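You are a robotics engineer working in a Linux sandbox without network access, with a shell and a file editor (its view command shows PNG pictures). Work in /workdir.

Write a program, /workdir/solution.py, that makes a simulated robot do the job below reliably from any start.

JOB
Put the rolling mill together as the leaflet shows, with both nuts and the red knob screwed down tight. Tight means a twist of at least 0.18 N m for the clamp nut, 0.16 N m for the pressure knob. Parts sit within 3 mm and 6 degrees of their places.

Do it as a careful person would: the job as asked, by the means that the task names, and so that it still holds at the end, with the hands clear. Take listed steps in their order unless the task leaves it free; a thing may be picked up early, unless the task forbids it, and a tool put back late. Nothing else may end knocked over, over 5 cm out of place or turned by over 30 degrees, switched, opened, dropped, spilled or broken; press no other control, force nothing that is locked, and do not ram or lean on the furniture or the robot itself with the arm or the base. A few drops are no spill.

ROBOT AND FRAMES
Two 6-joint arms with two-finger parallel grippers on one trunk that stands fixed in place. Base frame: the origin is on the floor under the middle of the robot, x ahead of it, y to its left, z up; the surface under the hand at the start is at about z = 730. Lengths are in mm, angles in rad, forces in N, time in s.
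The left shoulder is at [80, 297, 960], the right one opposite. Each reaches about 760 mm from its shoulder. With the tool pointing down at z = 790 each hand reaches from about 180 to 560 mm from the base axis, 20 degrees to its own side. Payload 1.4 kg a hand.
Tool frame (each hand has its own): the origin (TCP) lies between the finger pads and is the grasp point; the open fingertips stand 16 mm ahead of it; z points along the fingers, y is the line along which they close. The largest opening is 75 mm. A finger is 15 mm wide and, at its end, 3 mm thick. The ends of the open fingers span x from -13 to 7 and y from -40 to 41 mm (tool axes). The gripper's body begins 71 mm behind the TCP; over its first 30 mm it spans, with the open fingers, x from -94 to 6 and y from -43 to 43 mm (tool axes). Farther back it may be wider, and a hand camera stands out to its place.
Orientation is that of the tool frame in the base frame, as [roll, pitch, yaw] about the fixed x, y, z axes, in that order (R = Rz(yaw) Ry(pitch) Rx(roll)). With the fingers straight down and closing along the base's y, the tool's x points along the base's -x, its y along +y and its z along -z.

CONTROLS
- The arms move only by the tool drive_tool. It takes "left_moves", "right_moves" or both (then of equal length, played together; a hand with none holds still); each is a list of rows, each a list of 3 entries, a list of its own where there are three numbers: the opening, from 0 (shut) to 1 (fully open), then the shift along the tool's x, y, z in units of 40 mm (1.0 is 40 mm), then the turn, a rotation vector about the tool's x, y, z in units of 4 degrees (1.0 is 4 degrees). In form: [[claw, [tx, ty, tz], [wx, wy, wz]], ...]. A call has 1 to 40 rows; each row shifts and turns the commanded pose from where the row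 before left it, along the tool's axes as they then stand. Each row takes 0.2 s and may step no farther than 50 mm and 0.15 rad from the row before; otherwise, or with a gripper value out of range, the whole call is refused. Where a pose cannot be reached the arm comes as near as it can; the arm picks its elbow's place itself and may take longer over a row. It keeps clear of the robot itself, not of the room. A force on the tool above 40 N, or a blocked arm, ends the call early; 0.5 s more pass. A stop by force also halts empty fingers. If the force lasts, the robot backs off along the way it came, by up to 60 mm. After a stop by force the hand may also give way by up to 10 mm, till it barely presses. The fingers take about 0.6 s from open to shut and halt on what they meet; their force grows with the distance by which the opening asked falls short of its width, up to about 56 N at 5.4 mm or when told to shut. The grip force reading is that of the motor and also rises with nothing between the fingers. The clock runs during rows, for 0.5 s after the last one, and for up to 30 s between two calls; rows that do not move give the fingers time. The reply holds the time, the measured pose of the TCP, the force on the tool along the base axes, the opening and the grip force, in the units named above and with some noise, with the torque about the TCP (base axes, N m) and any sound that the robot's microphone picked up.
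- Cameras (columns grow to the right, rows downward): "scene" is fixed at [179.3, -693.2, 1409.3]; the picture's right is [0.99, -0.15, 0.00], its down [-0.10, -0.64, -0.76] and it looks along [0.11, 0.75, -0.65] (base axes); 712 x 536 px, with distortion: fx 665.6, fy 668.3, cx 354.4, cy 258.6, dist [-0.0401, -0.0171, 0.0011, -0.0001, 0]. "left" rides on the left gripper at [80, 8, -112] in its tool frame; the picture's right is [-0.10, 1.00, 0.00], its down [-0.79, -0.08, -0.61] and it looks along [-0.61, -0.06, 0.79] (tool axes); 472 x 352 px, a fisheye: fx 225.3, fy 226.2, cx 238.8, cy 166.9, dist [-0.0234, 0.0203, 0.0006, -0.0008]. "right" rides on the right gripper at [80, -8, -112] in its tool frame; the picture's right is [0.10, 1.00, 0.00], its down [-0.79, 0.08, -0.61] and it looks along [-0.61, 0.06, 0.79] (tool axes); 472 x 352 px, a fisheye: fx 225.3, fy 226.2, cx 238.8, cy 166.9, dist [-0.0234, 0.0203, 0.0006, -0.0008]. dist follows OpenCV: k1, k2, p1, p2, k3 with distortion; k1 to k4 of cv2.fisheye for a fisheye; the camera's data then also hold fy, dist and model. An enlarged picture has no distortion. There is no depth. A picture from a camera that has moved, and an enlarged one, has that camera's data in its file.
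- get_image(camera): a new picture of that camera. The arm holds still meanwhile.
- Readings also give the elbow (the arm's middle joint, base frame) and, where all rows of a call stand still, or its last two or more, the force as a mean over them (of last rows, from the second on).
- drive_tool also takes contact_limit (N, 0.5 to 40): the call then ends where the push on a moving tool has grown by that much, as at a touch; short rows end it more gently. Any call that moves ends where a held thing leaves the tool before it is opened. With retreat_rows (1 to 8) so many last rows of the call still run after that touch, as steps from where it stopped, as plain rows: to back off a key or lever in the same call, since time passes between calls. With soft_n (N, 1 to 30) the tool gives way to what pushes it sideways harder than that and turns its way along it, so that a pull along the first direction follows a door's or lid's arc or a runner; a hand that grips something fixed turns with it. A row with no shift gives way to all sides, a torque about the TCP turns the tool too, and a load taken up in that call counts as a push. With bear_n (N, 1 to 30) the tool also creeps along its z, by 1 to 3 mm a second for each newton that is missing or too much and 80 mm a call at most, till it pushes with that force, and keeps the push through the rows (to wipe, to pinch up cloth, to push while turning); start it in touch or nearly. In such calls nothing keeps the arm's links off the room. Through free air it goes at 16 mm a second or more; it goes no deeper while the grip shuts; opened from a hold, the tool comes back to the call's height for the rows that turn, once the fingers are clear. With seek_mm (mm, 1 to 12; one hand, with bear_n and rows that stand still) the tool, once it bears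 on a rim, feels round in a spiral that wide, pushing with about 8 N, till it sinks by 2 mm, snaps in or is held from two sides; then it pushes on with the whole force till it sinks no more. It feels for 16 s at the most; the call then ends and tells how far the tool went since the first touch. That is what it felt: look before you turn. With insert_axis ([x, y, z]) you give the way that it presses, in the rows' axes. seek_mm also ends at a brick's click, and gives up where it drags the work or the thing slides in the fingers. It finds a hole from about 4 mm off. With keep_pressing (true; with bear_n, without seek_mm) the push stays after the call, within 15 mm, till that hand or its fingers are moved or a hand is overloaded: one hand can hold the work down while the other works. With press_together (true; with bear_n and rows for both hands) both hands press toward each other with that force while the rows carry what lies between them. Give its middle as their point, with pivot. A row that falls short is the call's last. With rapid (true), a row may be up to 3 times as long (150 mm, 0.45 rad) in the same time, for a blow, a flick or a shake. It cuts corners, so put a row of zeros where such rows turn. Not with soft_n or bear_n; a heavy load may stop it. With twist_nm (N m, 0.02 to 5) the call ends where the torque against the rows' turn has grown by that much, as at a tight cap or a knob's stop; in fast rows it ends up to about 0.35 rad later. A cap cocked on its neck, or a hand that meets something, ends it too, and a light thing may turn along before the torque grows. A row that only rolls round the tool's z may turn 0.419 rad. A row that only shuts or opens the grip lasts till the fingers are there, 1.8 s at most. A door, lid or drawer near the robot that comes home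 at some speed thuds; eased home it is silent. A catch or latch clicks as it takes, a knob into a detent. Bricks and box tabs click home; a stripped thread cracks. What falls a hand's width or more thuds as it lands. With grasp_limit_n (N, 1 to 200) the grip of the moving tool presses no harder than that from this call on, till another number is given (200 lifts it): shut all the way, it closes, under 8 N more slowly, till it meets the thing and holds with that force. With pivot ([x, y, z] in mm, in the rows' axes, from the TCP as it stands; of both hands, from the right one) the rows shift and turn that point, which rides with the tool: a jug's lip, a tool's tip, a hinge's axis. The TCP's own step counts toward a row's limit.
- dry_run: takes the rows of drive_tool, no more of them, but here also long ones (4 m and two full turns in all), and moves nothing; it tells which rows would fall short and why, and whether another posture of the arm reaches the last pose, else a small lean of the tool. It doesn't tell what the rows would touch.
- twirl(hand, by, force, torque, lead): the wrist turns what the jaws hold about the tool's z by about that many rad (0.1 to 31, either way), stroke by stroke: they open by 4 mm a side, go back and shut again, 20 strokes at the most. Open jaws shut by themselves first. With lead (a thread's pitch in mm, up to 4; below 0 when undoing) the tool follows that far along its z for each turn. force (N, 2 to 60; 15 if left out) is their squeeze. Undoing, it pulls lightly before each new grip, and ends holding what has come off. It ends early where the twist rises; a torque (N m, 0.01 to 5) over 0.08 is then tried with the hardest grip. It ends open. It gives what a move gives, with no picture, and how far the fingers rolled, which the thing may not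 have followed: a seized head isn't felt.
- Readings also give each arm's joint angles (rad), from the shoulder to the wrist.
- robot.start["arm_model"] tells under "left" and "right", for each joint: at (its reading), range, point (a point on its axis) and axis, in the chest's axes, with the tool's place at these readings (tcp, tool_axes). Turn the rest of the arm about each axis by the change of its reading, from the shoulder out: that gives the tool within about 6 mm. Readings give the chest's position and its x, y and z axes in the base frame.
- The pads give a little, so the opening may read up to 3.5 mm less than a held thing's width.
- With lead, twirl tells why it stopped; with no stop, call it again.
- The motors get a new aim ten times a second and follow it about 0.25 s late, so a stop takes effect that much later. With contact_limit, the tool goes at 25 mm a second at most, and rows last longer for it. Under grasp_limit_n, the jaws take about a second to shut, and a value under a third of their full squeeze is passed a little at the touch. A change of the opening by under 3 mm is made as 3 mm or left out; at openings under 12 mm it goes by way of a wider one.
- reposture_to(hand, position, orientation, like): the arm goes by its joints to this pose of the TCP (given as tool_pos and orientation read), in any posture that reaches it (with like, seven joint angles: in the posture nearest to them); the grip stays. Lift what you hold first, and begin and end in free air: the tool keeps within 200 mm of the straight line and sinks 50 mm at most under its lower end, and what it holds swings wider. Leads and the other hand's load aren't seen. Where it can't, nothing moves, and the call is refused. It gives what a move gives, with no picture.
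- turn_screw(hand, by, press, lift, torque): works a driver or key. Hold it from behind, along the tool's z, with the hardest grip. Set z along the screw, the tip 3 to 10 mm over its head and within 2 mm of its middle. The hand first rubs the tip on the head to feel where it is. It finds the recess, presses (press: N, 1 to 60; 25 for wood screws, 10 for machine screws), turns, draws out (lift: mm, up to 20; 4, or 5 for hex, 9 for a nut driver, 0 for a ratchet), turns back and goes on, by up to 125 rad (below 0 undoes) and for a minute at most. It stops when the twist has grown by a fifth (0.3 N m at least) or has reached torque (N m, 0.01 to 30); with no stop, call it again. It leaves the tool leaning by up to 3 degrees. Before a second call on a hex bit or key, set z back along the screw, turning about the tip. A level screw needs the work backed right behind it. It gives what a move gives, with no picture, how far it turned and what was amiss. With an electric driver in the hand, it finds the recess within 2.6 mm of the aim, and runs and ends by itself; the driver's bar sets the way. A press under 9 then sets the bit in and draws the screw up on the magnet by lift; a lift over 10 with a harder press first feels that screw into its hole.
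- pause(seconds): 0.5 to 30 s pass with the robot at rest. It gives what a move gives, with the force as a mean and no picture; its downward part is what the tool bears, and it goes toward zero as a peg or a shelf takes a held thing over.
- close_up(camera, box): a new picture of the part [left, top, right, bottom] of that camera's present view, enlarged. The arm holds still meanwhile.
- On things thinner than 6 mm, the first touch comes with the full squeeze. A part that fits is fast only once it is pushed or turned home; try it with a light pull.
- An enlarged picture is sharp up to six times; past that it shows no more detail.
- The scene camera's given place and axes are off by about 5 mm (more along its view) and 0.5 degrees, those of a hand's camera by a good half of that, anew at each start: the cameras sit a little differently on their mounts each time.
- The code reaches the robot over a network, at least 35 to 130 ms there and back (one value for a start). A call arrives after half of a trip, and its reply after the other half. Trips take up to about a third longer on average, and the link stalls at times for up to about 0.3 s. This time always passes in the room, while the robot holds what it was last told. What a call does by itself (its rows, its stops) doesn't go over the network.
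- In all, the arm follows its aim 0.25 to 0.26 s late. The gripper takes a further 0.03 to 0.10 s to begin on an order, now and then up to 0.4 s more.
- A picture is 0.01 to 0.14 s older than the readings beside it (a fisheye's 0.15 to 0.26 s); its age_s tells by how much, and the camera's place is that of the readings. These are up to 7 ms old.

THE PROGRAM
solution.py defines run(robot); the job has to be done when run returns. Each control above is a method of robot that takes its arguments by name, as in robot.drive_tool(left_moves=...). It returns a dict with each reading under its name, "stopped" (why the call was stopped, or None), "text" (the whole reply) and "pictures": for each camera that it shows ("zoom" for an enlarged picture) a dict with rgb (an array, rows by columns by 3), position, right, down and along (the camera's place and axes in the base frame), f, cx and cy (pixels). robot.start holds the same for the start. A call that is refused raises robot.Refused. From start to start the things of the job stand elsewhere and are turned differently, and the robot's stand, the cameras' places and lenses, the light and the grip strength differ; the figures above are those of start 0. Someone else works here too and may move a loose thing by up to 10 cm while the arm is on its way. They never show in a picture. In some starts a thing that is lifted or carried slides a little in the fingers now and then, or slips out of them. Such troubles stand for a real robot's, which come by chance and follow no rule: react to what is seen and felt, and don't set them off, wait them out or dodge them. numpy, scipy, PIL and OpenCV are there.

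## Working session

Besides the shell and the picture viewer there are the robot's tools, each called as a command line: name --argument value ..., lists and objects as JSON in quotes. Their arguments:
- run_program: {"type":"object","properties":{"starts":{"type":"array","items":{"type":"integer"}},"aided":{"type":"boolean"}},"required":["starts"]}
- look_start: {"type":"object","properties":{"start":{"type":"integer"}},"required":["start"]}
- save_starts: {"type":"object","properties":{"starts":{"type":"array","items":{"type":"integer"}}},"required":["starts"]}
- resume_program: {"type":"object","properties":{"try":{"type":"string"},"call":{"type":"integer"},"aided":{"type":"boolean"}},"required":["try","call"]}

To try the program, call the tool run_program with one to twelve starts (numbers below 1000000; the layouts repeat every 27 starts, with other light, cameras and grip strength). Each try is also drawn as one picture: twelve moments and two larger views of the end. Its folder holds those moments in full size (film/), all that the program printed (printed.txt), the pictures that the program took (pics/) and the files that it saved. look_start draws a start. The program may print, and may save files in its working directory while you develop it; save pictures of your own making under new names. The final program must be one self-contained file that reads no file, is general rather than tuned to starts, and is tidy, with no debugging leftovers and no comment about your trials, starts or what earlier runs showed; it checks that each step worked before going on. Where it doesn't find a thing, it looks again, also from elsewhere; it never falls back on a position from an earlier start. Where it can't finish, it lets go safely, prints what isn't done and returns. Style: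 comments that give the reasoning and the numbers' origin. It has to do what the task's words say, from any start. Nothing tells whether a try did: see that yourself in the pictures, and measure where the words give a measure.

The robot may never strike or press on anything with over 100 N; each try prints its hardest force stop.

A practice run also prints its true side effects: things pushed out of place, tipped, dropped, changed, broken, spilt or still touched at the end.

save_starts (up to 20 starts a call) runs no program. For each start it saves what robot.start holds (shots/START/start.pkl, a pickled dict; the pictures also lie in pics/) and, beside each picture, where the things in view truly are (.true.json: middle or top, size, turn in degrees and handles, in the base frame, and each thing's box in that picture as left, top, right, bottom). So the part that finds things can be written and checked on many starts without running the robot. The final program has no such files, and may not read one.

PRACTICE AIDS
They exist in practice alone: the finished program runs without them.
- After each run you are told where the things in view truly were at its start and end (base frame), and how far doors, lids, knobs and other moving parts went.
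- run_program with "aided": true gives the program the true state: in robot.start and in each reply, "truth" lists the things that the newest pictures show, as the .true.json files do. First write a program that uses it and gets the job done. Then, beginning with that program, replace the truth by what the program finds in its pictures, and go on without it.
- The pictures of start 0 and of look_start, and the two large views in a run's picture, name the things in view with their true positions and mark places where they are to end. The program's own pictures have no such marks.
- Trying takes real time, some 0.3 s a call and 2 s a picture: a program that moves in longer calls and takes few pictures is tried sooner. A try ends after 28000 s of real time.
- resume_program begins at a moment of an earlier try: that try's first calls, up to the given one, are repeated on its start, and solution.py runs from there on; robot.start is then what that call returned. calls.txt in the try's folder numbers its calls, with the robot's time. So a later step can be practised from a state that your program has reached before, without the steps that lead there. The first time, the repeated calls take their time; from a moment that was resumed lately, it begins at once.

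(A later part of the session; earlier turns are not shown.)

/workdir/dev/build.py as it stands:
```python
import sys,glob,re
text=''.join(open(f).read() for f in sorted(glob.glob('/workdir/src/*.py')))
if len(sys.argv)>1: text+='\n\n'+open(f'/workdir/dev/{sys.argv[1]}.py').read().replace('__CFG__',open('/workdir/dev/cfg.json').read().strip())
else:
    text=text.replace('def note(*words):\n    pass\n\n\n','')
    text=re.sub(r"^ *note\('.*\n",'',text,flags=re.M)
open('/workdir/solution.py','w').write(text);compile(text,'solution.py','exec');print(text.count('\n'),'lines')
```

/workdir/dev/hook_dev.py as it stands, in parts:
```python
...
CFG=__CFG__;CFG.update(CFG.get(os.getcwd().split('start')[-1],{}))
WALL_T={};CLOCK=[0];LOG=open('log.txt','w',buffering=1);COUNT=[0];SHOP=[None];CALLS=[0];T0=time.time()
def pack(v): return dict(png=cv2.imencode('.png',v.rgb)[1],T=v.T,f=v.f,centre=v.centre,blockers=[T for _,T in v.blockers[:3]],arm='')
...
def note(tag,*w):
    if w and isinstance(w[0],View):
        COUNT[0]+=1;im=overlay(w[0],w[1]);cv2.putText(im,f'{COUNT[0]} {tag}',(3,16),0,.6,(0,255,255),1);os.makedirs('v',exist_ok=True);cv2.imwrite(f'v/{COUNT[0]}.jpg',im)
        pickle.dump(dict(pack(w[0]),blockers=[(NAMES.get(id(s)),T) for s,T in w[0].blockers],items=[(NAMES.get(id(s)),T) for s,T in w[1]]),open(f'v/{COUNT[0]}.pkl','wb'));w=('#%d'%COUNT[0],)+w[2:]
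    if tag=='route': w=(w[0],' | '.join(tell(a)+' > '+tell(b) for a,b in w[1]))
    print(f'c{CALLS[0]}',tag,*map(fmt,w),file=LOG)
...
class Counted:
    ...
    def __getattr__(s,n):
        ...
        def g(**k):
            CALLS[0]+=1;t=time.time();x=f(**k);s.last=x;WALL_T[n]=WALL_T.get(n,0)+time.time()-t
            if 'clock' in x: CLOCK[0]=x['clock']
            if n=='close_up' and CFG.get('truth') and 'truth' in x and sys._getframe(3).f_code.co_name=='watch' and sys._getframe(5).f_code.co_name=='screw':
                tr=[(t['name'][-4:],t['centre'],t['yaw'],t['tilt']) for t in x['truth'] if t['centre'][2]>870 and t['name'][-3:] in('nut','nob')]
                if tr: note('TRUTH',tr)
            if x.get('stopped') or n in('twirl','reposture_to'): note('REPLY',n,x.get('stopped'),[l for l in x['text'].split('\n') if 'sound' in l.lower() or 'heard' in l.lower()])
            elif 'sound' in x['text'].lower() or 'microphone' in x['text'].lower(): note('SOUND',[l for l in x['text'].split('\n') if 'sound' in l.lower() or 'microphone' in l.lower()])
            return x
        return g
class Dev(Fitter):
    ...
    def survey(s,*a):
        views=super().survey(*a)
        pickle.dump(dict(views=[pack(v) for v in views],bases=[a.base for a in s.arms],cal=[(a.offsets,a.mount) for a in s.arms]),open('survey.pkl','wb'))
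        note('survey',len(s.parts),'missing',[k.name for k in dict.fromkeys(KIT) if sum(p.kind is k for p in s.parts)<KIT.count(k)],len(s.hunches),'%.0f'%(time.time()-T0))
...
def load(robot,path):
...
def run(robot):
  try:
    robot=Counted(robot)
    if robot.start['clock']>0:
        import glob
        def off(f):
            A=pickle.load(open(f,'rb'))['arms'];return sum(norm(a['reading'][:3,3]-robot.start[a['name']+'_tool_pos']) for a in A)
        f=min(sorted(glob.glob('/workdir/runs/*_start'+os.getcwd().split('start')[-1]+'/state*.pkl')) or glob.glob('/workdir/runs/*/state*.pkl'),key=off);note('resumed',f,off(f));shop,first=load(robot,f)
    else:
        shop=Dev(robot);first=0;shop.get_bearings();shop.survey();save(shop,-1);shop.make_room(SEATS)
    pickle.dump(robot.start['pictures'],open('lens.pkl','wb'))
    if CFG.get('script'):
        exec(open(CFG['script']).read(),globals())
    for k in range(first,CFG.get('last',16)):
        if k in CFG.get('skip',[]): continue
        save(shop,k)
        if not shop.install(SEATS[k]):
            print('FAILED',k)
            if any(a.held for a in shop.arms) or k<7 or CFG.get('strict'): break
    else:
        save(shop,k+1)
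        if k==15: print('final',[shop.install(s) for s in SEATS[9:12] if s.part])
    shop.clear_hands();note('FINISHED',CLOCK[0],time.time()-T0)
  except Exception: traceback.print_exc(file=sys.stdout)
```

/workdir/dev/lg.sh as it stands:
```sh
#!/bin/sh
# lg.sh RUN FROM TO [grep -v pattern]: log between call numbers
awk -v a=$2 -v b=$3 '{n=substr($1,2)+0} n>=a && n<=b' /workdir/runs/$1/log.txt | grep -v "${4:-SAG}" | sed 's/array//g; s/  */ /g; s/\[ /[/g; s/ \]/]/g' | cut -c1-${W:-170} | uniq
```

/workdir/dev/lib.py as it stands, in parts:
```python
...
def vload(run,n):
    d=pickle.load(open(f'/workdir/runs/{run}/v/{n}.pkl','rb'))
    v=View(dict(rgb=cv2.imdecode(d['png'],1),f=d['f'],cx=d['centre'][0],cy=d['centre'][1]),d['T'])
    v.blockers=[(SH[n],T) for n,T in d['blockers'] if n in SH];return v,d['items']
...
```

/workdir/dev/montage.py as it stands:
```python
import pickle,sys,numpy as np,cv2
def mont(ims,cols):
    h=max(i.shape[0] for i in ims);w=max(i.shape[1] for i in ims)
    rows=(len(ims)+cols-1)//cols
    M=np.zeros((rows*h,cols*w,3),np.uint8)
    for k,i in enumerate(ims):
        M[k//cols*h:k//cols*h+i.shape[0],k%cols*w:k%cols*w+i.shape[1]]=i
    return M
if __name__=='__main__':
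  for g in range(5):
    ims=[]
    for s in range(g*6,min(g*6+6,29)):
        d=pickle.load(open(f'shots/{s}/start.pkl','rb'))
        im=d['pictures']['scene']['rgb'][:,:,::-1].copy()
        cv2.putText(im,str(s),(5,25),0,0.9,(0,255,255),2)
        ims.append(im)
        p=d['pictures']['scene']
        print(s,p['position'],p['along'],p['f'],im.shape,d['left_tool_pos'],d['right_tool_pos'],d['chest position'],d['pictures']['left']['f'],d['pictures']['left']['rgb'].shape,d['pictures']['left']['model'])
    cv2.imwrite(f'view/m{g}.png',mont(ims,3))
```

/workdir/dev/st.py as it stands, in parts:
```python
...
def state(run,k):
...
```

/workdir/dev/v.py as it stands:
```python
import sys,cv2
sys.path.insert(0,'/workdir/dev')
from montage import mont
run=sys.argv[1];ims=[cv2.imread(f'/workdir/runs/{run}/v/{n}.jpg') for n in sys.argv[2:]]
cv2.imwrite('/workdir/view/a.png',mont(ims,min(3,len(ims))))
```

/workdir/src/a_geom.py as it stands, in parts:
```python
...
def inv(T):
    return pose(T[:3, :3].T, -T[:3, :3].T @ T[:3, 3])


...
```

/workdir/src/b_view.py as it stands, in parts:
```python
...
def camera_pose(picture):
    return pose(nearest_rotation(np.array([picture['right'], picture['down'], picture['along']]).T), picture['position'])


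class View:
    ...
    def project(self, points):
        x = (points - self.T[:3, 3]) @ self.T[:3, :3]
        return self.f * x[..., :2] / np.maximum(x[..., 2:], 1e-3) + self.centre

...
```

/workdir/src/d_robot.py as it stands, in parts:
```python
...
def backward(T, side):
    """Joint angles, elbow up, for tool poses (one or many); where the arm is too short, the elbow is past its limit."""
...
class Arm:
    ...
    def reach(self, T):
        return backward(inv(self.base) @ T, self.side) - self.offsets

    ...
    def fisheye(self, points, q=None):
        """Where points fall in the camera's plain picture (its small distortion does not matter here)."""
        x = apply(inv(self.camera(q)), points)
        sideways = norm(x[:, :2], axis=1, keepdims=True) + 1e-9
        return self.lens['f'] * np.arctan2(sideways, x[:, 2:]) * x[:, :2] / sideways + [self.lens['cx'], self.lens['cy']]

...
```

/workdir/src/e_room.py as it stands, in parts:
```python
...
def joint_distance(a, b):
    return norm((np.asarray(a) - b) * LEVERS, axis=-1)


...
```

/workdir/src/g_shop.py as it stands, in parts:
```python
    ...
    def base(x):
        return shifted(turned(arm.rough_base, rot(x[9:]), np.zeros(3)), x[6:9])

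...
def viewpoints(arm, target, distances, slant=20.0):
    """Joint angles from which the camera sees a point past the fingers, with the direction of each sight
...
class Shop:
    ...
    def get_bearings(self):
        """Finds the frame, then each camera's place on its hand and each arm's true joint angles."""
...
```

```bash
cd /workdir && cat dev/mock.py dev/st.py dev/lib.py; python dev/v.py 025_start7 17 18 19 20
```

```text
"""Offline smoke test: ideal sight, backlash joints, no contact.  python dev/mock.py RUN [first] [fault]"""
import sys;sys.path.insert(0,'/workdir/dev')
import lib,types,traceback
from st import *
G=lib.__dict__
class World:
    Refused=RuntimeError
    def __init__(s): s.clock=0;s.calls=0
    def reply(s,stopped=None):
        r=dict(stopped=stopped,text='the commanded pose is now the measured one' if stopped else '',clock=s.clock)
        for a in s.A.values():
            T=forward(a.q,a.side)[0];n=a.name
            r.update({n+'_tool_pos':T[:3,3].tolist(),n+'_orientation':[math.atan2(T[2,1],T[2,2]),-math.asin(T[2,0]),math.atan2(T[1,0],T[0,0])],n+'_width':a.w,n+'_joint angles':[0]*7,n+'_ft_torque':[0,0,0],n+'_force':[0,0,0]})
        return r
    def tool(s,a): return a.base@forward(a.q+a.offsets,a.side)[0]
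    def drive_tool(s,left_moves=None,right_moves=None,twist_nm=None,**k):
        a=s.A['left' if left_moves else 'right'];rows=left_moves or right_moves;s.calls+=1;assert len(rows)<=40;had=a.held
        for claw,t,w in rows:
            assert norm(t)*40<=50 and np.radians(4*norm(w))<=.15 and 0<=claw<=1
            a.cmd=a.cmd@pose(rot(np.radians(4*np.array(w))),40*np.array(t));s.clock+=.2
            q=backward(a.cmd,a.side);assert np.isfinite(q).all()
            sag=EMPTY_SAG
            if had and a.held and claw*75<a.w and not(len(rows)==2 and claw==0):
                h=(a.base@forward(a.q+a.offsets+np.vstack([np.zeros(6),1e-4*np.eye(6)]),a.side)[0]@a.grip)[:,2,3];sag=sag+(h[1:]-h[0])/1e-4*9.81e-6*a.held.kind.grams/SPRING
            was=s.tool(a);a.q=np.clip(a.q,q-sag-FRICTION*.8,q-sag+FRICTION*.8);T=s.tool(a);w=claw*75
            if a.held and a.held.on is not None:
                a.held.turns-=rotvec(T[:3,:3]@was[:3,:3].T)[2]/6.283;a.held.T=shifted(a.held.on.T,-min(a.held.turns,6)*a.held.kind.pitch*Z)
                if a.held.turns>6 and twist_nm: a.cmd=forward(a.q,a.side)[0];return s.reply('the torque grew by the amount asked')
            elif a.held and w<a.w:
                a.held.T=T@a.grip
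                if FAULT and s.rng.random()<FAULT and a.held.T[2,3]>60:
                    p=a.held;a.held=None;a.w=0;at=p.T[:3,3]*[1,1,0]
                    if abs(at[:2]).max()<120: at[1]=np.sign(at[1])*170
                    p.T=shifted(p.kind.rests[0],at+ground_level(at)*Z);print('   DROP',p.kind.name,at.round());a.cmd=forward(a.q,a.side)[0];return s.reply('the held thing left the tool')
            if a.held and w>a.w+2:
                p=a.held;a.held=None
                for seat in SEATS:
                    if seat.kind is p.kind and p.on is None and norm(np.cross(p.T[:3,3]-seat.T[:3,3],unit(seat.way[0])))<4 and norm(p.T[:3,3]-seat.T[:3,3])<seat.slide+6:
                        p.T=seat.T
                        if seat.twist: p.on=seat;p.turns=0
                        break
            if not a.held and w<a.w:
                for p in s.parts:
                    line=apply(inv(p.T)@T,[(x,y,z) for x in(-14,-8,-3,1,5) for z in range(-8,15,2) if x>finger_cut(z)[0] for y in np.arange(-a.w/2,a.w/2,.25)]).reshape(-1,len(np.arange(-a.w/2,a.w/2,.25)),3)
                    inside=(p.kind.shape.distance(line.reshape(-1,3))<0).reshape(len(line),-1).any(0)
                    if inside.any():
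                        i=np.flatnonzero(inside);width=(i[-1]-i[0])*.25
                        if w<width: a.held=p;a.w=width-1;p.T=p.T if p.on else shifted(p.T,-T[:3,1]*((i[-1]+i[0])/8-len(inside)/8));a.grip=inv(T)@p.T;break
            if not a.held: a.w=w
        s.clock+=.6;return s.reply()
    def close_up(s,camera,box):
        a=s.A[camera];T=forward(a.q,a.side)[0]@a.given_mount;s.calls+=1
        return dict(pictures=dict(zoom=dict(rgb=np.zeros((472,472,3),np.uint8),right=T[:3,0],down=T[:3,1],along=T[:3,2],position=T[:3,3],f=100.,cx=236,cy=236)))
    def get_image(s,camera): return dict(s.reply(),**s.close_up(camera,None))
    def reposture_to(s,hand,position,orientation,like):
        a=s.A[hand];r,p,y=orientation;a.cmd=pose(rot(Z*y)@rot(Y*p)@rot(X*r),position);return s.reply()
    def pause(s,seconds): s.clock+=seconds;return s.reply()
def follow_up(view,shape,T,prior,reach,tries=()):
    if shape is FRAME: return HERE,.9,500
    near=[p for p in W.parts if p.kind.shape is shape and norm(p.T[:3,3]-T[:3,3])<reach+6]
    return (near[0].kind.nearest(near[0].T,T),.9,300) if near else (T,.1,300)
def search(views,kinds,known,wanted=lambda p:True):
    return [Guess(p.kind,p.T,.9,100) for p in W.parts if p.kind in kinds and wanted(p.T[:3,3]) and not any(a.held is p for a in W.A.values()) and all(sh is not p.kind.shape or norm(T[:3,3]-p.T[:3,3])>9 for sh,T in known)]
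def note(tag,*w):
    if QUIET and tag=='route': return
    if tag=='route': print('  ',w[0],' | '.join(tell(a)+' > '+tell(b) for a,b in w[1]))
    elif tag in('arc','jam') or os.environ.get('V') and tag in('measure','end','lined up','width','near','advance'): print('  ',tag,*w)
G.update(follow_up=follow_up,search=search,register=lambda v:None,refine=lambda g,v:g,weigh_pixels=lambda *a:None,likely_places=lambda *a:[],note=note)
import os;QUIET=os.environ.get('Q');run=sys.argv[1];first=int(sys.argv[2]) if len(sys.argv)>2 else 0;FAULT=float(sys.argv[3]) if len(sys.argv)>3 else 0
k0=min([int(f.split('state')[1][:-4]) for f in glob.glob(f'/workdir/runs/{run}/state*.pkl')],default=0)
shop,SEATS=state(run,k0);W=World();W.rng=np.random.default_rng(1);shop.robot=W
for seat in SEATS[:first]:
    if not seat.part: p=next(p for p in shop.loose() if p.kind is seat.kind);p.T=shifted(seat.T,-6*Z*(p.kind.pitch if seat.twist else 0));p.seat=seat;seat.part=p
W.parts=[types.SimpleNamespace(kind=p.kind,T=p.T,on=None) for p in shop.parts]
W.A={a.name:types.SimpleNamespace(name=a.name,side=a.side,q=a.q,cmd=a.aim,w=a.opening,held=None,base=a.base,offsets=a.offsets,given_mount=a.given_mount) for a in shop.arms}
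for a in shop.arms: a.robot=W
if first==0 or os.environ.get('ROOM'): shop.make_room(SEATS);print('room',W.clock)
for k,seat in enumerate(SEATS[:int(os.environ.get("LAST",15))+1]):
    if k>=first:
        t=time.process_time();c=W.clock;ok=shop.install(seat);print(k,seat.kind.name,'ok' if ok else 'FAILED','cpu %.0f sim %.0f'%(time.process_time()-t,W.clock-c),flush=True)
        if not ok:
            if any(a.held for a in shop.arms): sys.exit()
            p=min((p for p in shop.loose() if p.kind is seat.kind),key=lambda p:not p.sure);w=min(W.parts,key=lambda w:norm(w.T-p.T));w.T=p.T=seat.T;p.seat=seat;seat.part=p
for seat in SEATS[9:12]*("LAST" not in os.environ): print(shop.install(seat))
shop.clear_hands()
print('total sim',W.clock,'calls',W.calls)
import sys
sys.path.insert(0,'/workdir/dev')
from lib import *
import types
def tell(m): return 'hand' if m is None else '%s tilt%.0f z%s x%s w%.0f+%.0f s%d @%s'%(m.arm.name[0],np.degrees(np.arccos(-m.tool[2,2])),np.round(m.tool[:3,2],1),np.round(m.tool[:3,0],1),m.width,m.opening-m.width,m.slide,m.tool[:3,3].round())
def truth_state(s):
    start=pickle.load(open(f'/workdir/shots/{s}/start.pkl','rb'));shop=Fitter(types.SimpleNamespace(start=start));K={k.name:k for k in KIT};T={}
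    for f in glob.glob(f'/workdir/shots/{s}/pics/*.true.json'):
        d=json.load(open(f))
        for t in d if isinstance(d,list) else d.get('things',d): T[(t['name'],tuple(t['centre']))]=t
    o=np.array([t['centre'] for t in T.values() if t['name']=='bridge plate'][0])*[1,1,0]+[35,247,739]
    for a in shop.arms:
        a.base=a.usual_base=pose(p=-o);a.q=np.array([0.25*a.side,-0.35,1.35,1.35,0,0]);a.aim=a.reading=forward(a.q,a.side)[0]
    for t in T.values():
        k=K[t['name']];c=np.array(t['centre'])-o;h=t['foot_top_z'][1]-t['foot_top_z'][0];bb=box(*np.c_[k.shape.low,k.shape.high].ravel())
        Rs=[rot_z(a)@rot_x(t['tilt'])@rot_z(-a) for a in range(0,360,15)];R=rot_z(t['yaw']+90)@min(Rs,key=lambda R:round(abs(np.ptp(bb@R[2])-h)))
        U=pose(R,c-R@k.shape.middle);low=apply(U,k.shape.hull)[:,2].min();g=0 if abs(low)<2 else -9 if abs(low+9)<2 else low
        shop.parts.append(Part(k,shifted(U,(g-low)*Z)))
    shop.scenery=[(TABLE,HERE),(MAT,HERE),(WALL,HERE),(FRAME,HERE),(LEAFLET,pose(p=(275,-10,-9)))]
    return shop,leaflet_steps()
def state(run,k):
    if run.isdigit(): return truth_state(int(run))
    S=pickle.load(open(f'/workdir/runs/{run}/state{k}.pkl','rb'));start=pickle.load(open('/workdir/shots/0/start.pkl','rb'))
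    shop=Fitter(types.SimpleNamespace(start=start));seats=leaflet_steps()
    for a,d in zip(shop.arms,S['arms']): a.__dict__.update(d);a.base=a.usual_base
    shop.scenery=[(TABLE,HERE),(MAT,HERE),(WALL,HERE),(FRAME,HERE),(LEAFLET,S['leaflet'])];shop.hunches=S['hunches'];K={k.name:k for k in KIT}
    for n,T,sure,k in S['parts']:
        p=Part(K[n],T,sure);shop.parts.append(p)
        if k is not None: p.seat=seats[k];seats[k].part=p
    return shop,seats
import sys,pickle,time,glob,json
sys.path.insert(0,'/workdir/dev')
import base as B
from montage import mont
for _f in sorted(glob.glob('/workdir/src/*.py')): exec(compile(open(_f).read(),_f,'exec'))
np.set_printoptions(precision=2,suppress=True,linewidth=170)
def draw(view,items,k=1,col=(255,0,255),blockers=False):
    im=cv2.resize(view.rgb[:,:,::-1],None,fx=k,fy=k,interpolation=cv2.INTER_CUBIC)
    keep=view.blockers
    if not blockers: view.blockers=[]
    for it in items:
        px=view.edges(it[0],it[1],3000)[2]
        for (u,v) in (px+.5)*k-.5: cv2.circle(im,(int(u*16),int(v*16)),8,it[2] if len(it)>2 else col,-1,cv2.LINE_AA,4)
    view.blockers=keep
    return im
def label(im,t): cv2.putText(im,str(t),(3,14),0,.5,(0,255,255),1);return im
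def out(ims,cols,name='a'): cv2.imwrite(f'/workdir/view/{name}.png',mont(ims,cols))
def unpack(d):
    v=View(dict(rgb=cv2.imdecode(d['png'],1),f=d['f'],cx=d['centre'][0],cy=d['centre'][1]),d['T'])
    v.blockers=list(zip([GRIPPER_BODY,FINGERS[-1],FINGERS[1]],d['blockers']));v.arm=d['arm'];return v
def survey(s,run='01[45]'):
    S=pickle.load(open(glob.glob(f'/workdir/runs/{run}_start{s}/survey.pkl')[-1],'rb'));return [unpack(d) for d in S['views']]
KN={k.name:k for k in KIT}
SH={k.name:k.shape for k in KIT};SH.update({'FRAME':FRAME,'body':GRIPPER_BODY,'f-1':FINGERS[-1],'f1':FINGERS[1],'LEAFLET':LEAFLET,'FIXTURES':FIXTURES})
def vload(run,n):
    d=pickle.load(open(f'/workdir/runs/{run}/v/{n}.pkl','rb'))
    v=View(dict(rgb=cv2.imdecode(d['png'],1),f=d['f'],cx=d['centre'][0],cy=d['centre'][1]),d['T'])
    v.blockers=[(SH[n],T) for n,T in d['blockers'] if n in SH];return v,d['items']
def inspections(run):
    L=open(f'/workdir/runs/{run}/log.txt').read().split('\n');ns=[]
    for l in L:
        w=l.split()
        if len(w)>2 and w[1]=='inspect': ns.append(int(w[2][1:]))
        elif len(w)>2 and w[1]=='found':
            spot=np.array(l.split('[')[1].split(']')[0].split(),float);r=float(l.split(']')[1].split()[0]);yield ns,spot,r;ns=[]
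```

View /workdir/view/a.png

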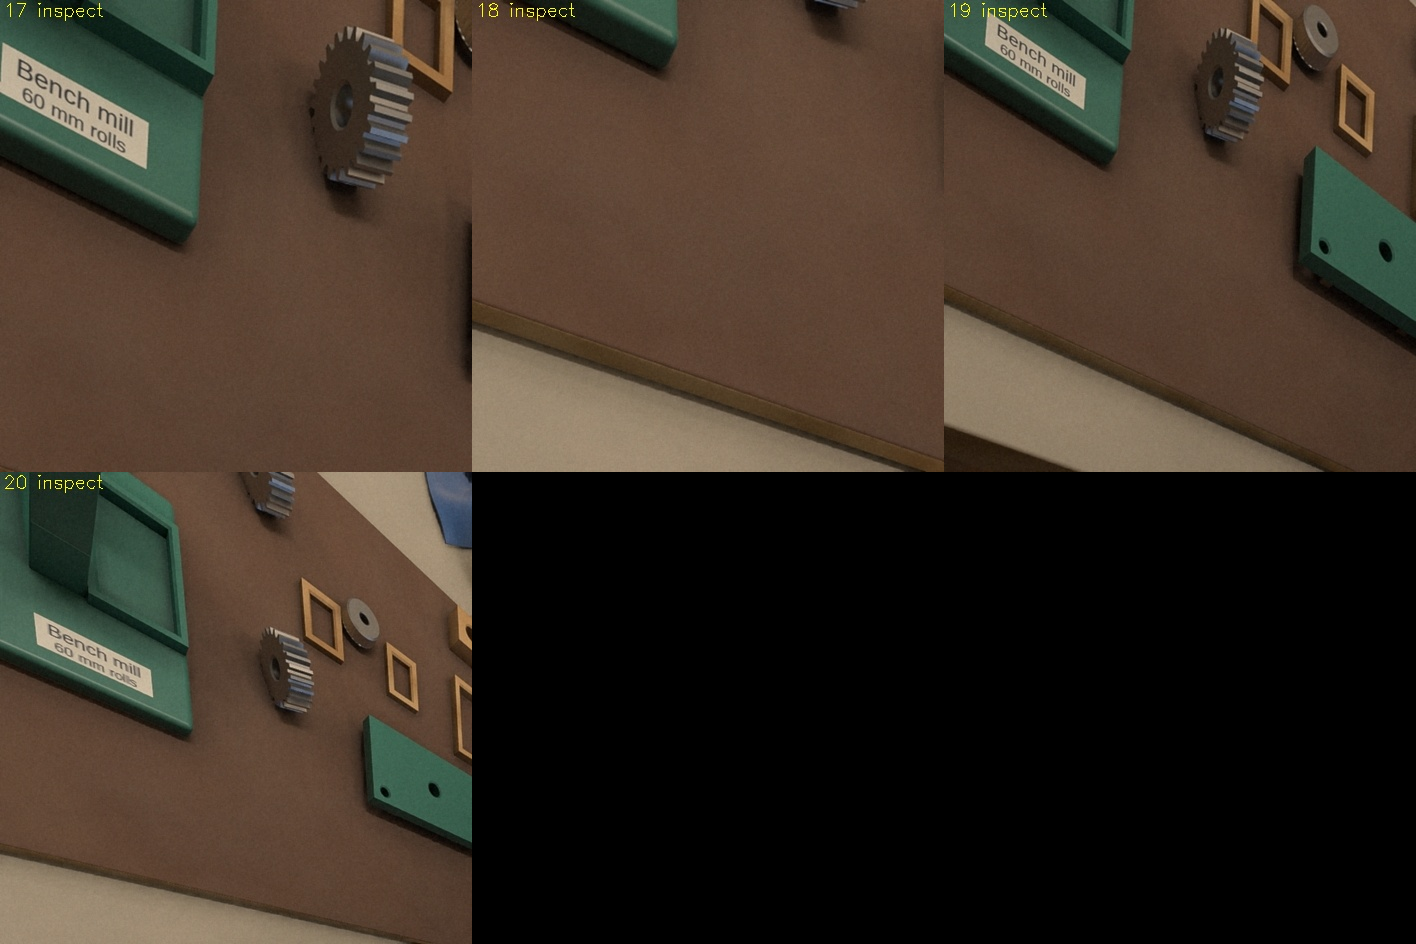

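View /workdir/runs/025_start7/film.png

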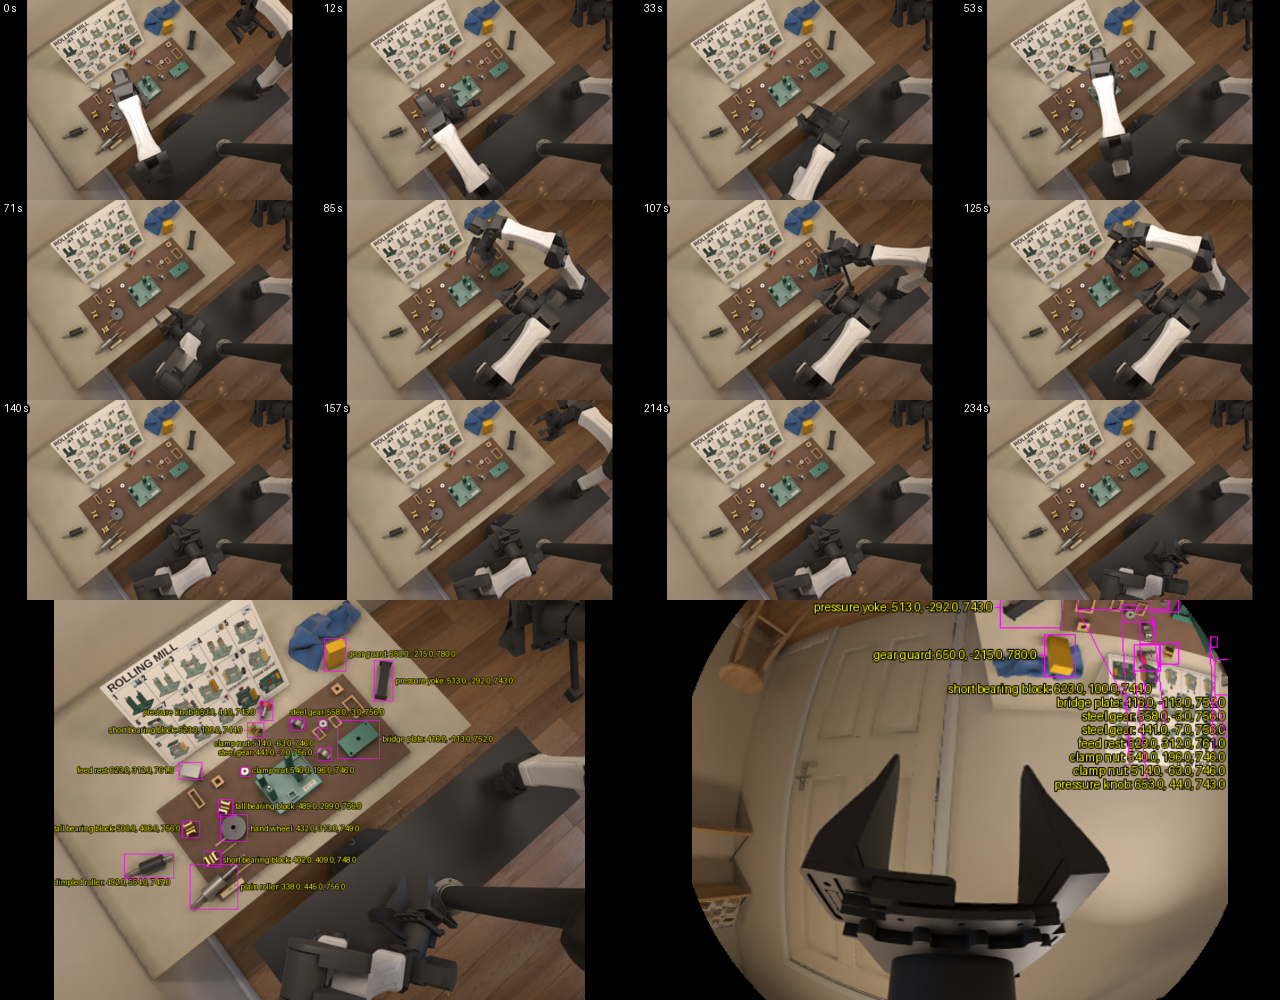

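```bash
cd /workdir && cat > /tmp/a.py <<'E'
import sys;sys.path.insert(0,'/workdir/dev')
from st import *
shop,seats=state('025_start7',-1)
for a in shop.arms: print(a.name,a.base[:3,3],a.offsets,a.q)
for n in (17,18,19,20,21):
    v,_=vload('025_start7',n);print(n,v.T[:3,3],v.T[:3,2],v.project(np.array([203,-89,4.])),v.f)
    for a in shop.arms: print('   ',a.reach(v.T@inv(a.mount)))
a=shop.arms[1];spot=np.array([203,-89,4.])
q,s,c=viewpoints(a,spot,np.array([170,220,270,330])+58,28);k=np.argsort(c+joint_distance(q,a.q)/500)[:5];print(len(q));print(q[k],s[k],c[k])
print([a.fisheye(spot[None],x) for x in q[k]])
E
OMP_NUM_THREADS=1 python /tmp/a.py; sed -n 90,110p runs/025_start7/calls.txt; cat runs/025_start7/printed.txt | head
```

```text
left [-441.57 -131.45 -743.81] [-0.    0.01  0.   -0.01  0.04 -0.05] [-1.87 -0.34  2.59  1.08  1.04 -0.06]
right [-430.53 -131.   -741.68] [-0.    0.    0.01  0.07 -0.02 -0.01] [ 0.37  0.7   1.03  0.94  0.26 -1.77]
17 [-328.37   15.3   291.47] [ 0.06 -0.55 -0.83] [ 181.27 -665.13] 1099.0
    [-1.88 -0.25  2.64  0.47  0.81 -0.98]
    [ 1.76  0.96  1.07  1.72 -0.58  1.32]
18 [-354.52   22.82  281.83] [ 0.03 -0.56 -0.83] [ 163.96 -864.41] 1073.1
    [-2.05 -0.2   2.64  0.54  0.83 -0.82]
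    [ 1.81  1.11  0.83  1.87 -0.51  1.22]
19 [-361.38   21.7   310.88] [ 0.06 -0.59 -0.8 ] [ 202.14 -398.53] 738.3
    [-2.04 -0.22  2.49  0.75  0.84 -0.7 ]
    [ 1.83  1.    0.91  1.89 -0.52  1.31]
20 [-274.65  -19.18  346.36] [-0.06 -0.77 -0.64] [ 138.9 -267.2] 445.7
    [-1.61 -0.46  2.57  0.15  0.58 -1.42]
    [ 1.65  0.81  1.13  2.06 -0.5   1.39]
21 [-396.02   37.99  274.35] [-0.14 -0.78 -0.61] [  34.83 -272.35] 323.1
    [-2.41 -0.28  2.85  0.02  1.11 -1.04]
    [ 1.85  1.52  0.23  2.52 -0.17  0.95]
418
[[ 0.42  0.98  1.13  0.41  0.04 -1.75]
 [ 0.33  1.    1.2   0.28  0.27 -1.73]
 [ 0.25  1.12  1.04  0.36  0.49 -1.72]
 [ 0.5   1.13  0.72  0.77 -0.15 -1.79]
 [ 0.33  1.22  0.63  0.7   0.27 -1.37]] [[ 0.53 -0.   -0.85]
 [ 0.5   0.18 -0.85]
 [ 0.41  0.34 -0.85]
 [ 0.5  -0.18 -0.85]
 [ 0.5   0.18 -0.85]] [0.59 0.57 0.56 0.64 0.62]
[array([[232.56,  73.9 ]]), array([[232.56,  73.9 ]]), array([[232.56,  73.9 ]]), array([[232.56,  73.9 ]]), array([[232.56,  73.9 ]])]
90 175.0 s drive_tool
91 175.1 s close_up
92 178.7 s drive_tool
93 178.8 s close_up
94 213.9 s drive_tool
95 215.7 s drive_tool
96 217.5 s drive_tool
97 217.6 s close_up
98 218.7 s drive_tool
99 219.5 s drive_tool
100 219.6 s close_up
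101 221.2 s drive_tool
102 222.0 s drive_tool
103 222.2 s close_up
104 224.6 s drive_tool
105 228.2 s drive_tool
106 228.4 s close_up
107 234.2 s drive_tool
108 234.3 s close_up
no camera can get a sight of the place
no camera can get a sight of the place
no camera can get a sight of the place
no camera can get a sight of the place
no camera can get a sight of the place
no camera can get a sight of the place
no camera can get a sight of the place
no camera can get a sight of the place
FAILED 0
no free way was found
```

```bash
cd /workdir && dev/lg.sh 025_start7 0 93 | head -30; sed -n 1,50p runs/025_start7/calls.txt | tr '\n' ';'; ls runs/025_start7/pics | head -40 | tr '\n' ' '; cat > /tmp/a.py <<'E'
import sys;sys.path.insert(0,'/workdir/dev')
from st import *
shop,seats=state('025_start7',-1);a=shop.arms[0]
for f in sorted(glob.glob('/workdir/runs/025_start7/pics/*.json')):
    if 'true' in f: continue
    d=json.load(open(f));T=camera_pose(d)@inv(a.given_mount);print(f[-16:],T[:3,3],backward(T,1))
E
OMP_NUM_THREADS=1 python /tmp/a.py | head -45
```

```text
c8 cal #1 0.65 [2.7 1.6 5.3 -3.2 2.6 -0.2]
c12 cal #2 0.72 [-1.5 -6.7 3.4 -1.9 -0. 0.3]
c16 cal #3 0.65 [-2.3 3.8 -1. -15.5 14.8 29.2]
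c19 cal #4 0.66 [3.8 1.5 0.3 4.9 -37.4 15.1]
c21 cal #5 0.66 [0.8 2.9 0.7 10.7 9.3 10.1]
c23 cal #6 0.68 [-3.3 2.5 -4.9 0.2 0.9 0.4]
c25 cal #7 0.68 [1.5 -5.7 3. -39.5 -31.6 -30.]
c28 cal #8 0.72 [-0.7 -0.6 -1.5 -6. 5.9 -14.5]
c33 cal #9 0.66 [7.5 15.2 18.4 3.7 -4.1 -0.1]
c37 cal #10 0.71 [2. -4.8 -1.7 -23.7 -18.1 -14.1]
c40 cal #11 0.68 [0.4 -5.1 -1.6 -36.3 5.7 -10.6]
c43 cal #12 0.69 [-4.1 3.8 2.7 29.6 32.2 37.5]
c45 cal #13 0.74 [-3. 0. -2.8 -15.8 14.9 18.2]
c47 cal #14 0.74 [0.7 1. 2.7 10.5 15.6 9.3]
c49 cal #15 0.73 [-1.2 3.4 0.6 26.2 -6. 12.7]
c51 cal #16 0.73 [-2. 2.2 -0.9 13.7 10.5 16.3]
c93 survey 15 missing ['dimpled roller'] 113 263
c93 STEP -1 pressure knob real 263 cpu 60 sim 179 {'drive_tool': 118, 'close_up': 31}
1 3.2 s drive_tool;2 6.8 s drive_tool;3 12.0 s drive_tool;4 12.1 s close_up;5 17.8 s drive_tool;6 23.3 s drive_tool;7 23.4 s close_up;8 23.6 s close_up;9 33.4 s drive_tool;10 34.8 s drive_tool;11 35.0 s close_up;12 35.1 s close_up;13 44.0 s drive_tool;14 45.5 s drive_tool;15 45.6 s close_up;16 45.8 s close_up;17 53.1 s drive_tool;18 53.2 s close_up;19 53.4 s close_up;20 59.6 s drive_tool;21 59.7 s close_up;22 63.7 s drive_tool;23 63.8 s close_up;24 70.5 s drive_tool;25 70.6 s close_up;26 71.7 s drive_tool;27 72.8 s drive_tool;28 72.9 s close_up;29 74.0 s drive_tool;30 79.6 s drive_tool;31 84.9 s drive_tool;32 85.0 s close_up;33 85.2 s close_up;34 94.2 s drive_tool;35 95.3 s drive_tool;36 95.4 s close_up;37 95.5 s close_up;38 101.0 s drive_tool;39 101.2 s close_up;40 101.3 s close_up;41 107.3 s drive_tool;42 107.5 s close_up;43 107.6 s close_up;44 112.0 s drive_tool;45 112.1 s close_up;46 116.4 s drive_tool;47 116.5 s close_up;48 120.9 s drive_tool;49 121.1 s close_up;50 124.9 s drive_tool;000_left.json 000_left.png 000_right.json 000_right.png 000_scene.json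 000_scene.png 006_zoom.json 006_zoom.png 011_zoom.json 011_zoom.png 012_zoom.json 012_zoom.png 016_zoom.json 016_zoom.png 017_zoom.json 017_zoom.png 021_zoom.json 021_zoom.png 022_zoom.json 022_zoom.png 025_zoom.json 025_zoom.png 026_zoom.json 026_zoom.png 029_zoom.json 029_zoom.png 031_zoom.json 031_zoom.png 034_zoom.json 034_zoom.png 037_zoom.json 037_zoom.png 043_zoom.json 043_zoom.png 044_zoom.json 044_zoom.png 048_zoom.json 048_zoom.png 049_zoom.json 049_zoom.png cs/000_left.json [ 325.1  226.1 1003.5] [-0.24  0.18  1.54  1.42  0.01  0.23]
s/000_right.json [ 296.38 -406.05  974.54] [-1.19  1.24  0.24  1.67 -0.02  1.37]
s/000_scene.json [ 215.03  212.51 1749.  ] [ 0.17 -0.04  0.24  2.27 -0.6   2.62]
cs/006_zoom.json [ 346.62  181.63 1063.36] [-0.02 -0.08  1.73  1.26 -0.46  1.43]
cs/011_zoom.json [404.51 200.56 975.7 ] [ 0.04  0.13  1.87  0.92 -0.46  1.42]
cs/012_zoom.json [404.51 200.57 975.7 ] [ 0.04  0.13  1.87  0.92 -0.46  1.42]
cs/016_zoom.json [268.94 140.48 996.29] [-1.2  -0.46  2.43  0.77  0.67 -1.64]
cs/017_zoom.json [268.94 140.48 996.29] [-1.2  -0.46  2.43  0.77  0.67 -1.64]
cs/021_zoom.json [346.63   9.28 947.21] [-0.98  0.61  1.2   1.47  0.72  1.78]
cs/022_zoom.json [346.63   9.28 947.21] [-0.98  0.61  1.2   1.47  0.72  1.78]
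cs/025_zoom.json [ 436.22  147.72 1000.35] [-0.43  0.39  1.27  1.4  -0.13 -1.95]
cs/026_zoom.json [ 436.36  147.6  1000.34] [-0.43  0.39  1.27  1.4  -0.13 -1.95]
cs/029_zoom.json [291.95 261.9  958.67] [ 0.08 -0.89  2.68  0.65 -0.58 -1.8 ]
cs/031_zoom.json [243.05 228.34 925.28] [-0.33 -0.87  2.66  0.63 -0.13 -0.31]
cs/034_zoom.json [272.69 141.89 904.84] [-1.3   0.    2.7   0.32  1.01 -1.87]
cs/037_zoom.json [272.45 142.96 903.35] [-1.3   0.    2.71  0.3   1.02 -1.9 ]
cs/043_zoom.json [450.32  35.1  974.93] [-0.73  1.21  0.24  2.03  0.39 -0.01]
cs/044_zoom.json [450.32  35.1  974.93] [-0.73  1.21  0.24  2.03  0.39 -0.01]
cs/048_zoom.json [376.19 -39.04 985.07] [-1.09  1.17  0.24  2.2   0.6  -2.15]
cs/049_zoom.json [376.19 -39.05 985.06] [-1.09  1.17  0.24  2.2   0.6  -2.15]
cs/052_zoom.json [ 461.37  -20.61 1012.78] [-0.78  1.09  0.24  2.22  0.35  3.12]
cs/053_zoom.json [ 461.37  -20.61 1012.78] [-0.78  1.09  0.24  2.22  0.35  3.12]
cs/056_zoom.json [329.28 -28.6  967.81] [-1.07  1.21  0.24  2.2   0.73  1.23]
cs/057_zoom.json [329.28 -28.6  967.81] [-1.07  1.21  0.24  2.2   0.73  1.23]
cs/059_zoom.json [427.8   -6.18 947.09] [-0.83  1.2   0.24  2.2   0.54  2.57]
cs/062_zoom.json [469.95 -83.65 954.46] [-0.82  1.37  0.24  2.38  0.49  1.37]
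cs/064_zoom.json [408.09 -51.21 979.84] [-0.92  1.29  0.24  2.26  0.57  0.71]
cs/067_zoom.json [425.49  23.27 968.72] [-0.74  1.15  0.24  2.08  0.51  1.44]
cs/071_zoom.json [176.53 105.73 992.08] [-1.72 -0.06  2.2   1.15  1.   -0.16]
cs/074_zoom.json [176.58 105.51 991.32] [-1.72 -0.06  2.21  1.15  1.   -0.16]
cs/077_zoom.json [262.89 192.08 999.42] [-1.18 -0.62  2.52  0.7   0.82 -0.94]
cs/080_zoom.json [172.27 171.95 957.37] [-1.87 -0.34  2.59  1.08  1.04 -0.08]
cs/082_zoom.json [172.56 173.07 957.57] [-1.87 -0.34  2.59  1.08  1.04 -0.06]
cs/084_zoom.json [172.56 173.07 957.57] [-1.87 -0.34  2.59  1.08  1.04 -0.06]
cs/086_zoom.json [172.56 173.07 957.57] [-1.87 -0.34  2.59  1.08  1.04 -0.06]
cs/088_zoom.json [172.56 173.07 957.57] [-1.87 -0.34  2.59  1.08  1.04 -0.06]
cs/092_zoom.json [172.56 173.07 957.57] [-1.87 -0.34  2.59  1.08  1.04 -0.06]
cs/096_zoom.json [ 305.76 -322.78  995.83] [-1.22  1.19  0.24  1.77  0.26  0.75]
cs/099_zoom.json [ 395.35 -315.55  987.12] [-1.19  1.23  0.24  1.62  0.44 -0.32]
cs/101_zoom.json [ 501.69 -341.58  977.68] [-1.12  1.3   0.24  1.55  0.57 -0.75]
cs/103_zoom.json [ 525.48 -200.54  978.72] [-0.98  1.27  0.24  1.72  0.57 -0.48]
cs/106_zoom.json [ 430.77 -191.41  986.27] [-1.02  1.22  0.24  1.85  0.41  0.27]
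cs/108_zoom.json [ 351.88 -225.37  975.41] [-1.09  1.26  0.24  2.04  0.26  0.7 ]
cs/110_zoom.json [363.25 -71.43 967.32] [-0.97  1.27  0.24  2.15  0.3   0.24]
cs/112_zoom.json [451.29 -71.34 973.62] [-0.91  1.26  0.24  2.02  0.48 -0.15]
```

```bash
cd /workdir && python - <<'E'
p='dev/hook_dev.py';s=open(p).read()
a=s.index("            if x.get('stopped') or n in");b=s.index("            return x\n")
s=s[:a]+'''            odd=[l for l in x['text'].split('\\n') if l.strip() and not l.startswith(('clock','left_','right_','chest'))] if n!='close_up' else []
            if x.get('stopped') or n in('twirl','reposture_to') or odd and str(odd) not in SEEN: note('REPLY',n,x.get('stopped'),str(odd)[:400])
            if CALLS[0]<3: SEEN.add(str(odd))
'''+s[b:]
s=s.replace("WALL_T={};","SEEN=set();WALL_T={};")
s=s.replace("shop.get_bearings();shop.survey()","shop.get_bearings()\n        if CFG.get('bearings'): return\n        shop.survey()")
open(p,'w').write(s)
E
echo '{"truth":0,"bearings":1}' > dev/cfg.json; python dev/build.py hook_dev
```

```text
2435 lines
```

run_program --starts '[7]' --aided true

```text
start 7: the program ran to its end; ended at 168 s after 56 calls; force stops 0; side effects: none; picture: runs/026_start7/film.png
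truly, at the start (base frame, mm): short bearing block middle [402.0, 409.0, 748.0], turned -5.0 degrees; short bearing block middle [623.0, 100.0, 744.0], turned -73.0 degrees; tall bearing block middle [489.0, 299.0, 756.0], turned -143.0 degrees; tall bearing block middle [500.0, 406.0, 756.0], turned 78.0 degrees; plain roller middle [338.0, 445.0, 756.0], turned 95.0 degrees; dimpled roller middle [492.0, 554.0, 747.0], turned 74.0 degrees; pressure yoke middle [513.0, -292.0, 743.0], turned -48.0 degrees; bridge plate middle [416.0, -113.0, 752.0], turned -90.0 degrees; steel gear middle [558.0, -3.0, 756.0], turned 115.0 degrees; steel gear middle [441.0, -7.0, 756.0], turned 107.0 degrees; gear guard middle [650.0, -215.0, 780.0], turned 167.0 degrees; hand wheel middle [432.0, 313.0, 749.0], turned -30.0 degrees; feed rest middle [623.0, 312.0, 761.0], turned -140.0 degrees; clamp nut middle [540.0, 196.0, 746.0], turned -46.0 degrees; clamp nut middle [514.0, -63.0, 746.0], turned 50.0 degrees; pressure knob middle [653.0, 44.0, 743.0], turned -57.0 degrees
truly, at the end (base frame, mm): short bearing block middle [402.0, 409.0, 748.0], turned -5.0 degrees; short bearing block middle [623.0, 100.0, 744.0], turned -73.0 degrees; tall bearing block middle [489.0, 299.0, 756.0], turned -143.0 degrees; tall bearing block middle [500.0, 406.0, 756.0], turned 78.0 degrees; plain roller middle [338.0, 445.0, 756.0], turned 95.0 degrees; dimpled roller middle [492.0, 554.0, 747.0], turned 74.0 degrees; pressure yoke middle [513.0, -292.0, 743.0], turned -48.0 degrees; bridge plate middle [416.0, -113.0, 752.0], turned -90.0 degrees; steel gear middle [558.0, -3.0, 756.0], turned 115.0 degrees; steel gear middle [441.0, -7.0, 756.0], turned 107.0 degrees; gear guard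 middle [650.0, -215.0, 780.0], turned 167.0 degrees; hand wheel middle [432.0, 313.0, 749.0], turned -30.0 degrees; feed rest middle [623.0, 312.0, 761.0], turned -140.0 degrees; clamp nut middle [540.0, 196.0, 746.0], turned -46.0 degrees; clamp nut middle [514.0, -63.0, 746.0], turned 50.0 degrees; pressure knob middle [653.0, 44.0, 743.0], turned -57.0 degrees
```

```bash
cd /workdir && W=600 dev/lg.sh 026_start7 0 100 | head -40
```

```text
c1 REPLY drive_tool None ["right joints allow a turn about the tool's z of: [2.269, -2.269]"]
c2 REPLY drive_tool None ["left joints allow a turn about the tool's z of: [2.269, -2.269]"]
c3 REPLY drive_tool None ["left joints allow a turn about the tool's z of: [3.665, -0.524]"]
c6 REPLY drive_tool None ["right joints allow a turn about the tool's z of: [0.524, -3.84]"]
c9 REPLY drive_tool None ["left joints allow a turn about the tool's z of: [3.84, -0.524]"]
c12 REPLY drive_tool None ["left joints allow a turn about the tool's z of: [3.665, -0.524]"]
c14 cal #1 0.69 [-6.4 -2.5 6.1 -3.2 2.4 -0.6]
c15 REPLY drive_tool None ["left joints allow a turn about the tool's z of: [0.175, -4.189]"]
c16 REPLY drive_tool None ["left joints allow a turn about the tool's z of: [0.0, -4.363]"]
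c18 cal #2 0.69 [-1.8 -9.1 4.4 -2.4 -0.3 0.]
c19 REPLY drive_tool None ["left joints allow a turn about the tool's z of: [0.0, -0.873]"]
c21 cal #3 0.69 [2.9 4.5 -0.3 0.4 -0.6 0.5]
c22 REPLY drive_tool None ["left joints allow a turn about the tool's z of: [4.363, 0.0]"]
c23 REPLY drive_tool None ["left joints allow a turn about the tool's z of: [4.363, 0.0]"]
c25 cal #4 0.68 [-4.3 -1.2 -5.5 0.1 1.2 -0.3]
c26 REPLY drive_tool None ["left joints allow a turn about the tool's z of: [0.698, -0.175]"]
c27 cal #5 0.64 [-4.3 0.7 -2.5 -0.1 0.6 -0.1]
c28 REPLY drive_tool None ["left joints allow a turn about the tool's z of: [0.175, -4.189]"]
c29 cal #6 0.68 [3.1 4.7 0.5 0.5 -0.2 0.4]
c30 REPLY drive_tool None ["left joints allow a turn about the tool's z of: [2.094, -2.094]"]
c31 cal #7 0.70 [-1.4 1.4 -1.2 0.3 0.3 0.5]
c32 REPLY drive_tool None ["left joints allow a turn about the tool's z of: [0.873, -3.316]"]
c33 cal #8 0.67 [1.3 1.3 1.8 0.3 -0.3 -0.3]
c35 REPLY drive_tool None ["right joints allow a turn about the tool's z of: [0.349, -3.84]"]
c37 cal #9 0.73 [6.3 18.9 19.8 4. -3.9 0.]
c38 REPLY drive_tool None ["right joints allow a turn about the tool's z of: [4.189, 0.0]"]
c40 cal #10 0.75 [6.1 -6.2 5.4 -0.4 -1. -0.3]
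c41 REPLY drive_tool None ["right joints allow a turn about the tool's z of: [4.014, -0.175]"]
c43 cal #11 0.70 [1.5 -4.6 -2.9 -0.9 -0. -0.2]
c44 REPLY drive_tool None ["right joints allow a turn about the tool's z of: [2.269, -1.92]"]
c46 cal #12 0.70 [-3.8 -0.4 -3.5 -0.2 0.9 -0.1]
c47 REPLY drive_tool None ["right joints allow a turn about the tool's z of: [0.0, -4.189]"]
c48 cal #13 0.69 [1.1 4.5 0.6 0.7 0.3 0.4]
c49 REPLY drive_tool None ["right joints allow a turn about the tool's z of: [0.0, -4.189]"]
c50 cal #14 0.72 [1.9 2.8 2.3 0.6 -0.2 0.2]
c51 REPLY drive_tool None ["right joints allow a turn about the tool's z of: [3.665, -0.524]"]
c52 REPLY drive_tool None ["right joints allow a turn about the tool's z of: [0.698, 0.0]"]
c53 cal #15 0.67 [0.8 -1.9 -2.5 -0.5 -0.5 -0.]
c54 REPLY drive_tool None ["right joints allow a turn about the tool's z of: [1.92, -2.269]"]
c55 cal #16 0.68 [-2.6 0.7 -1. -0.4 0.6 0.2]
```

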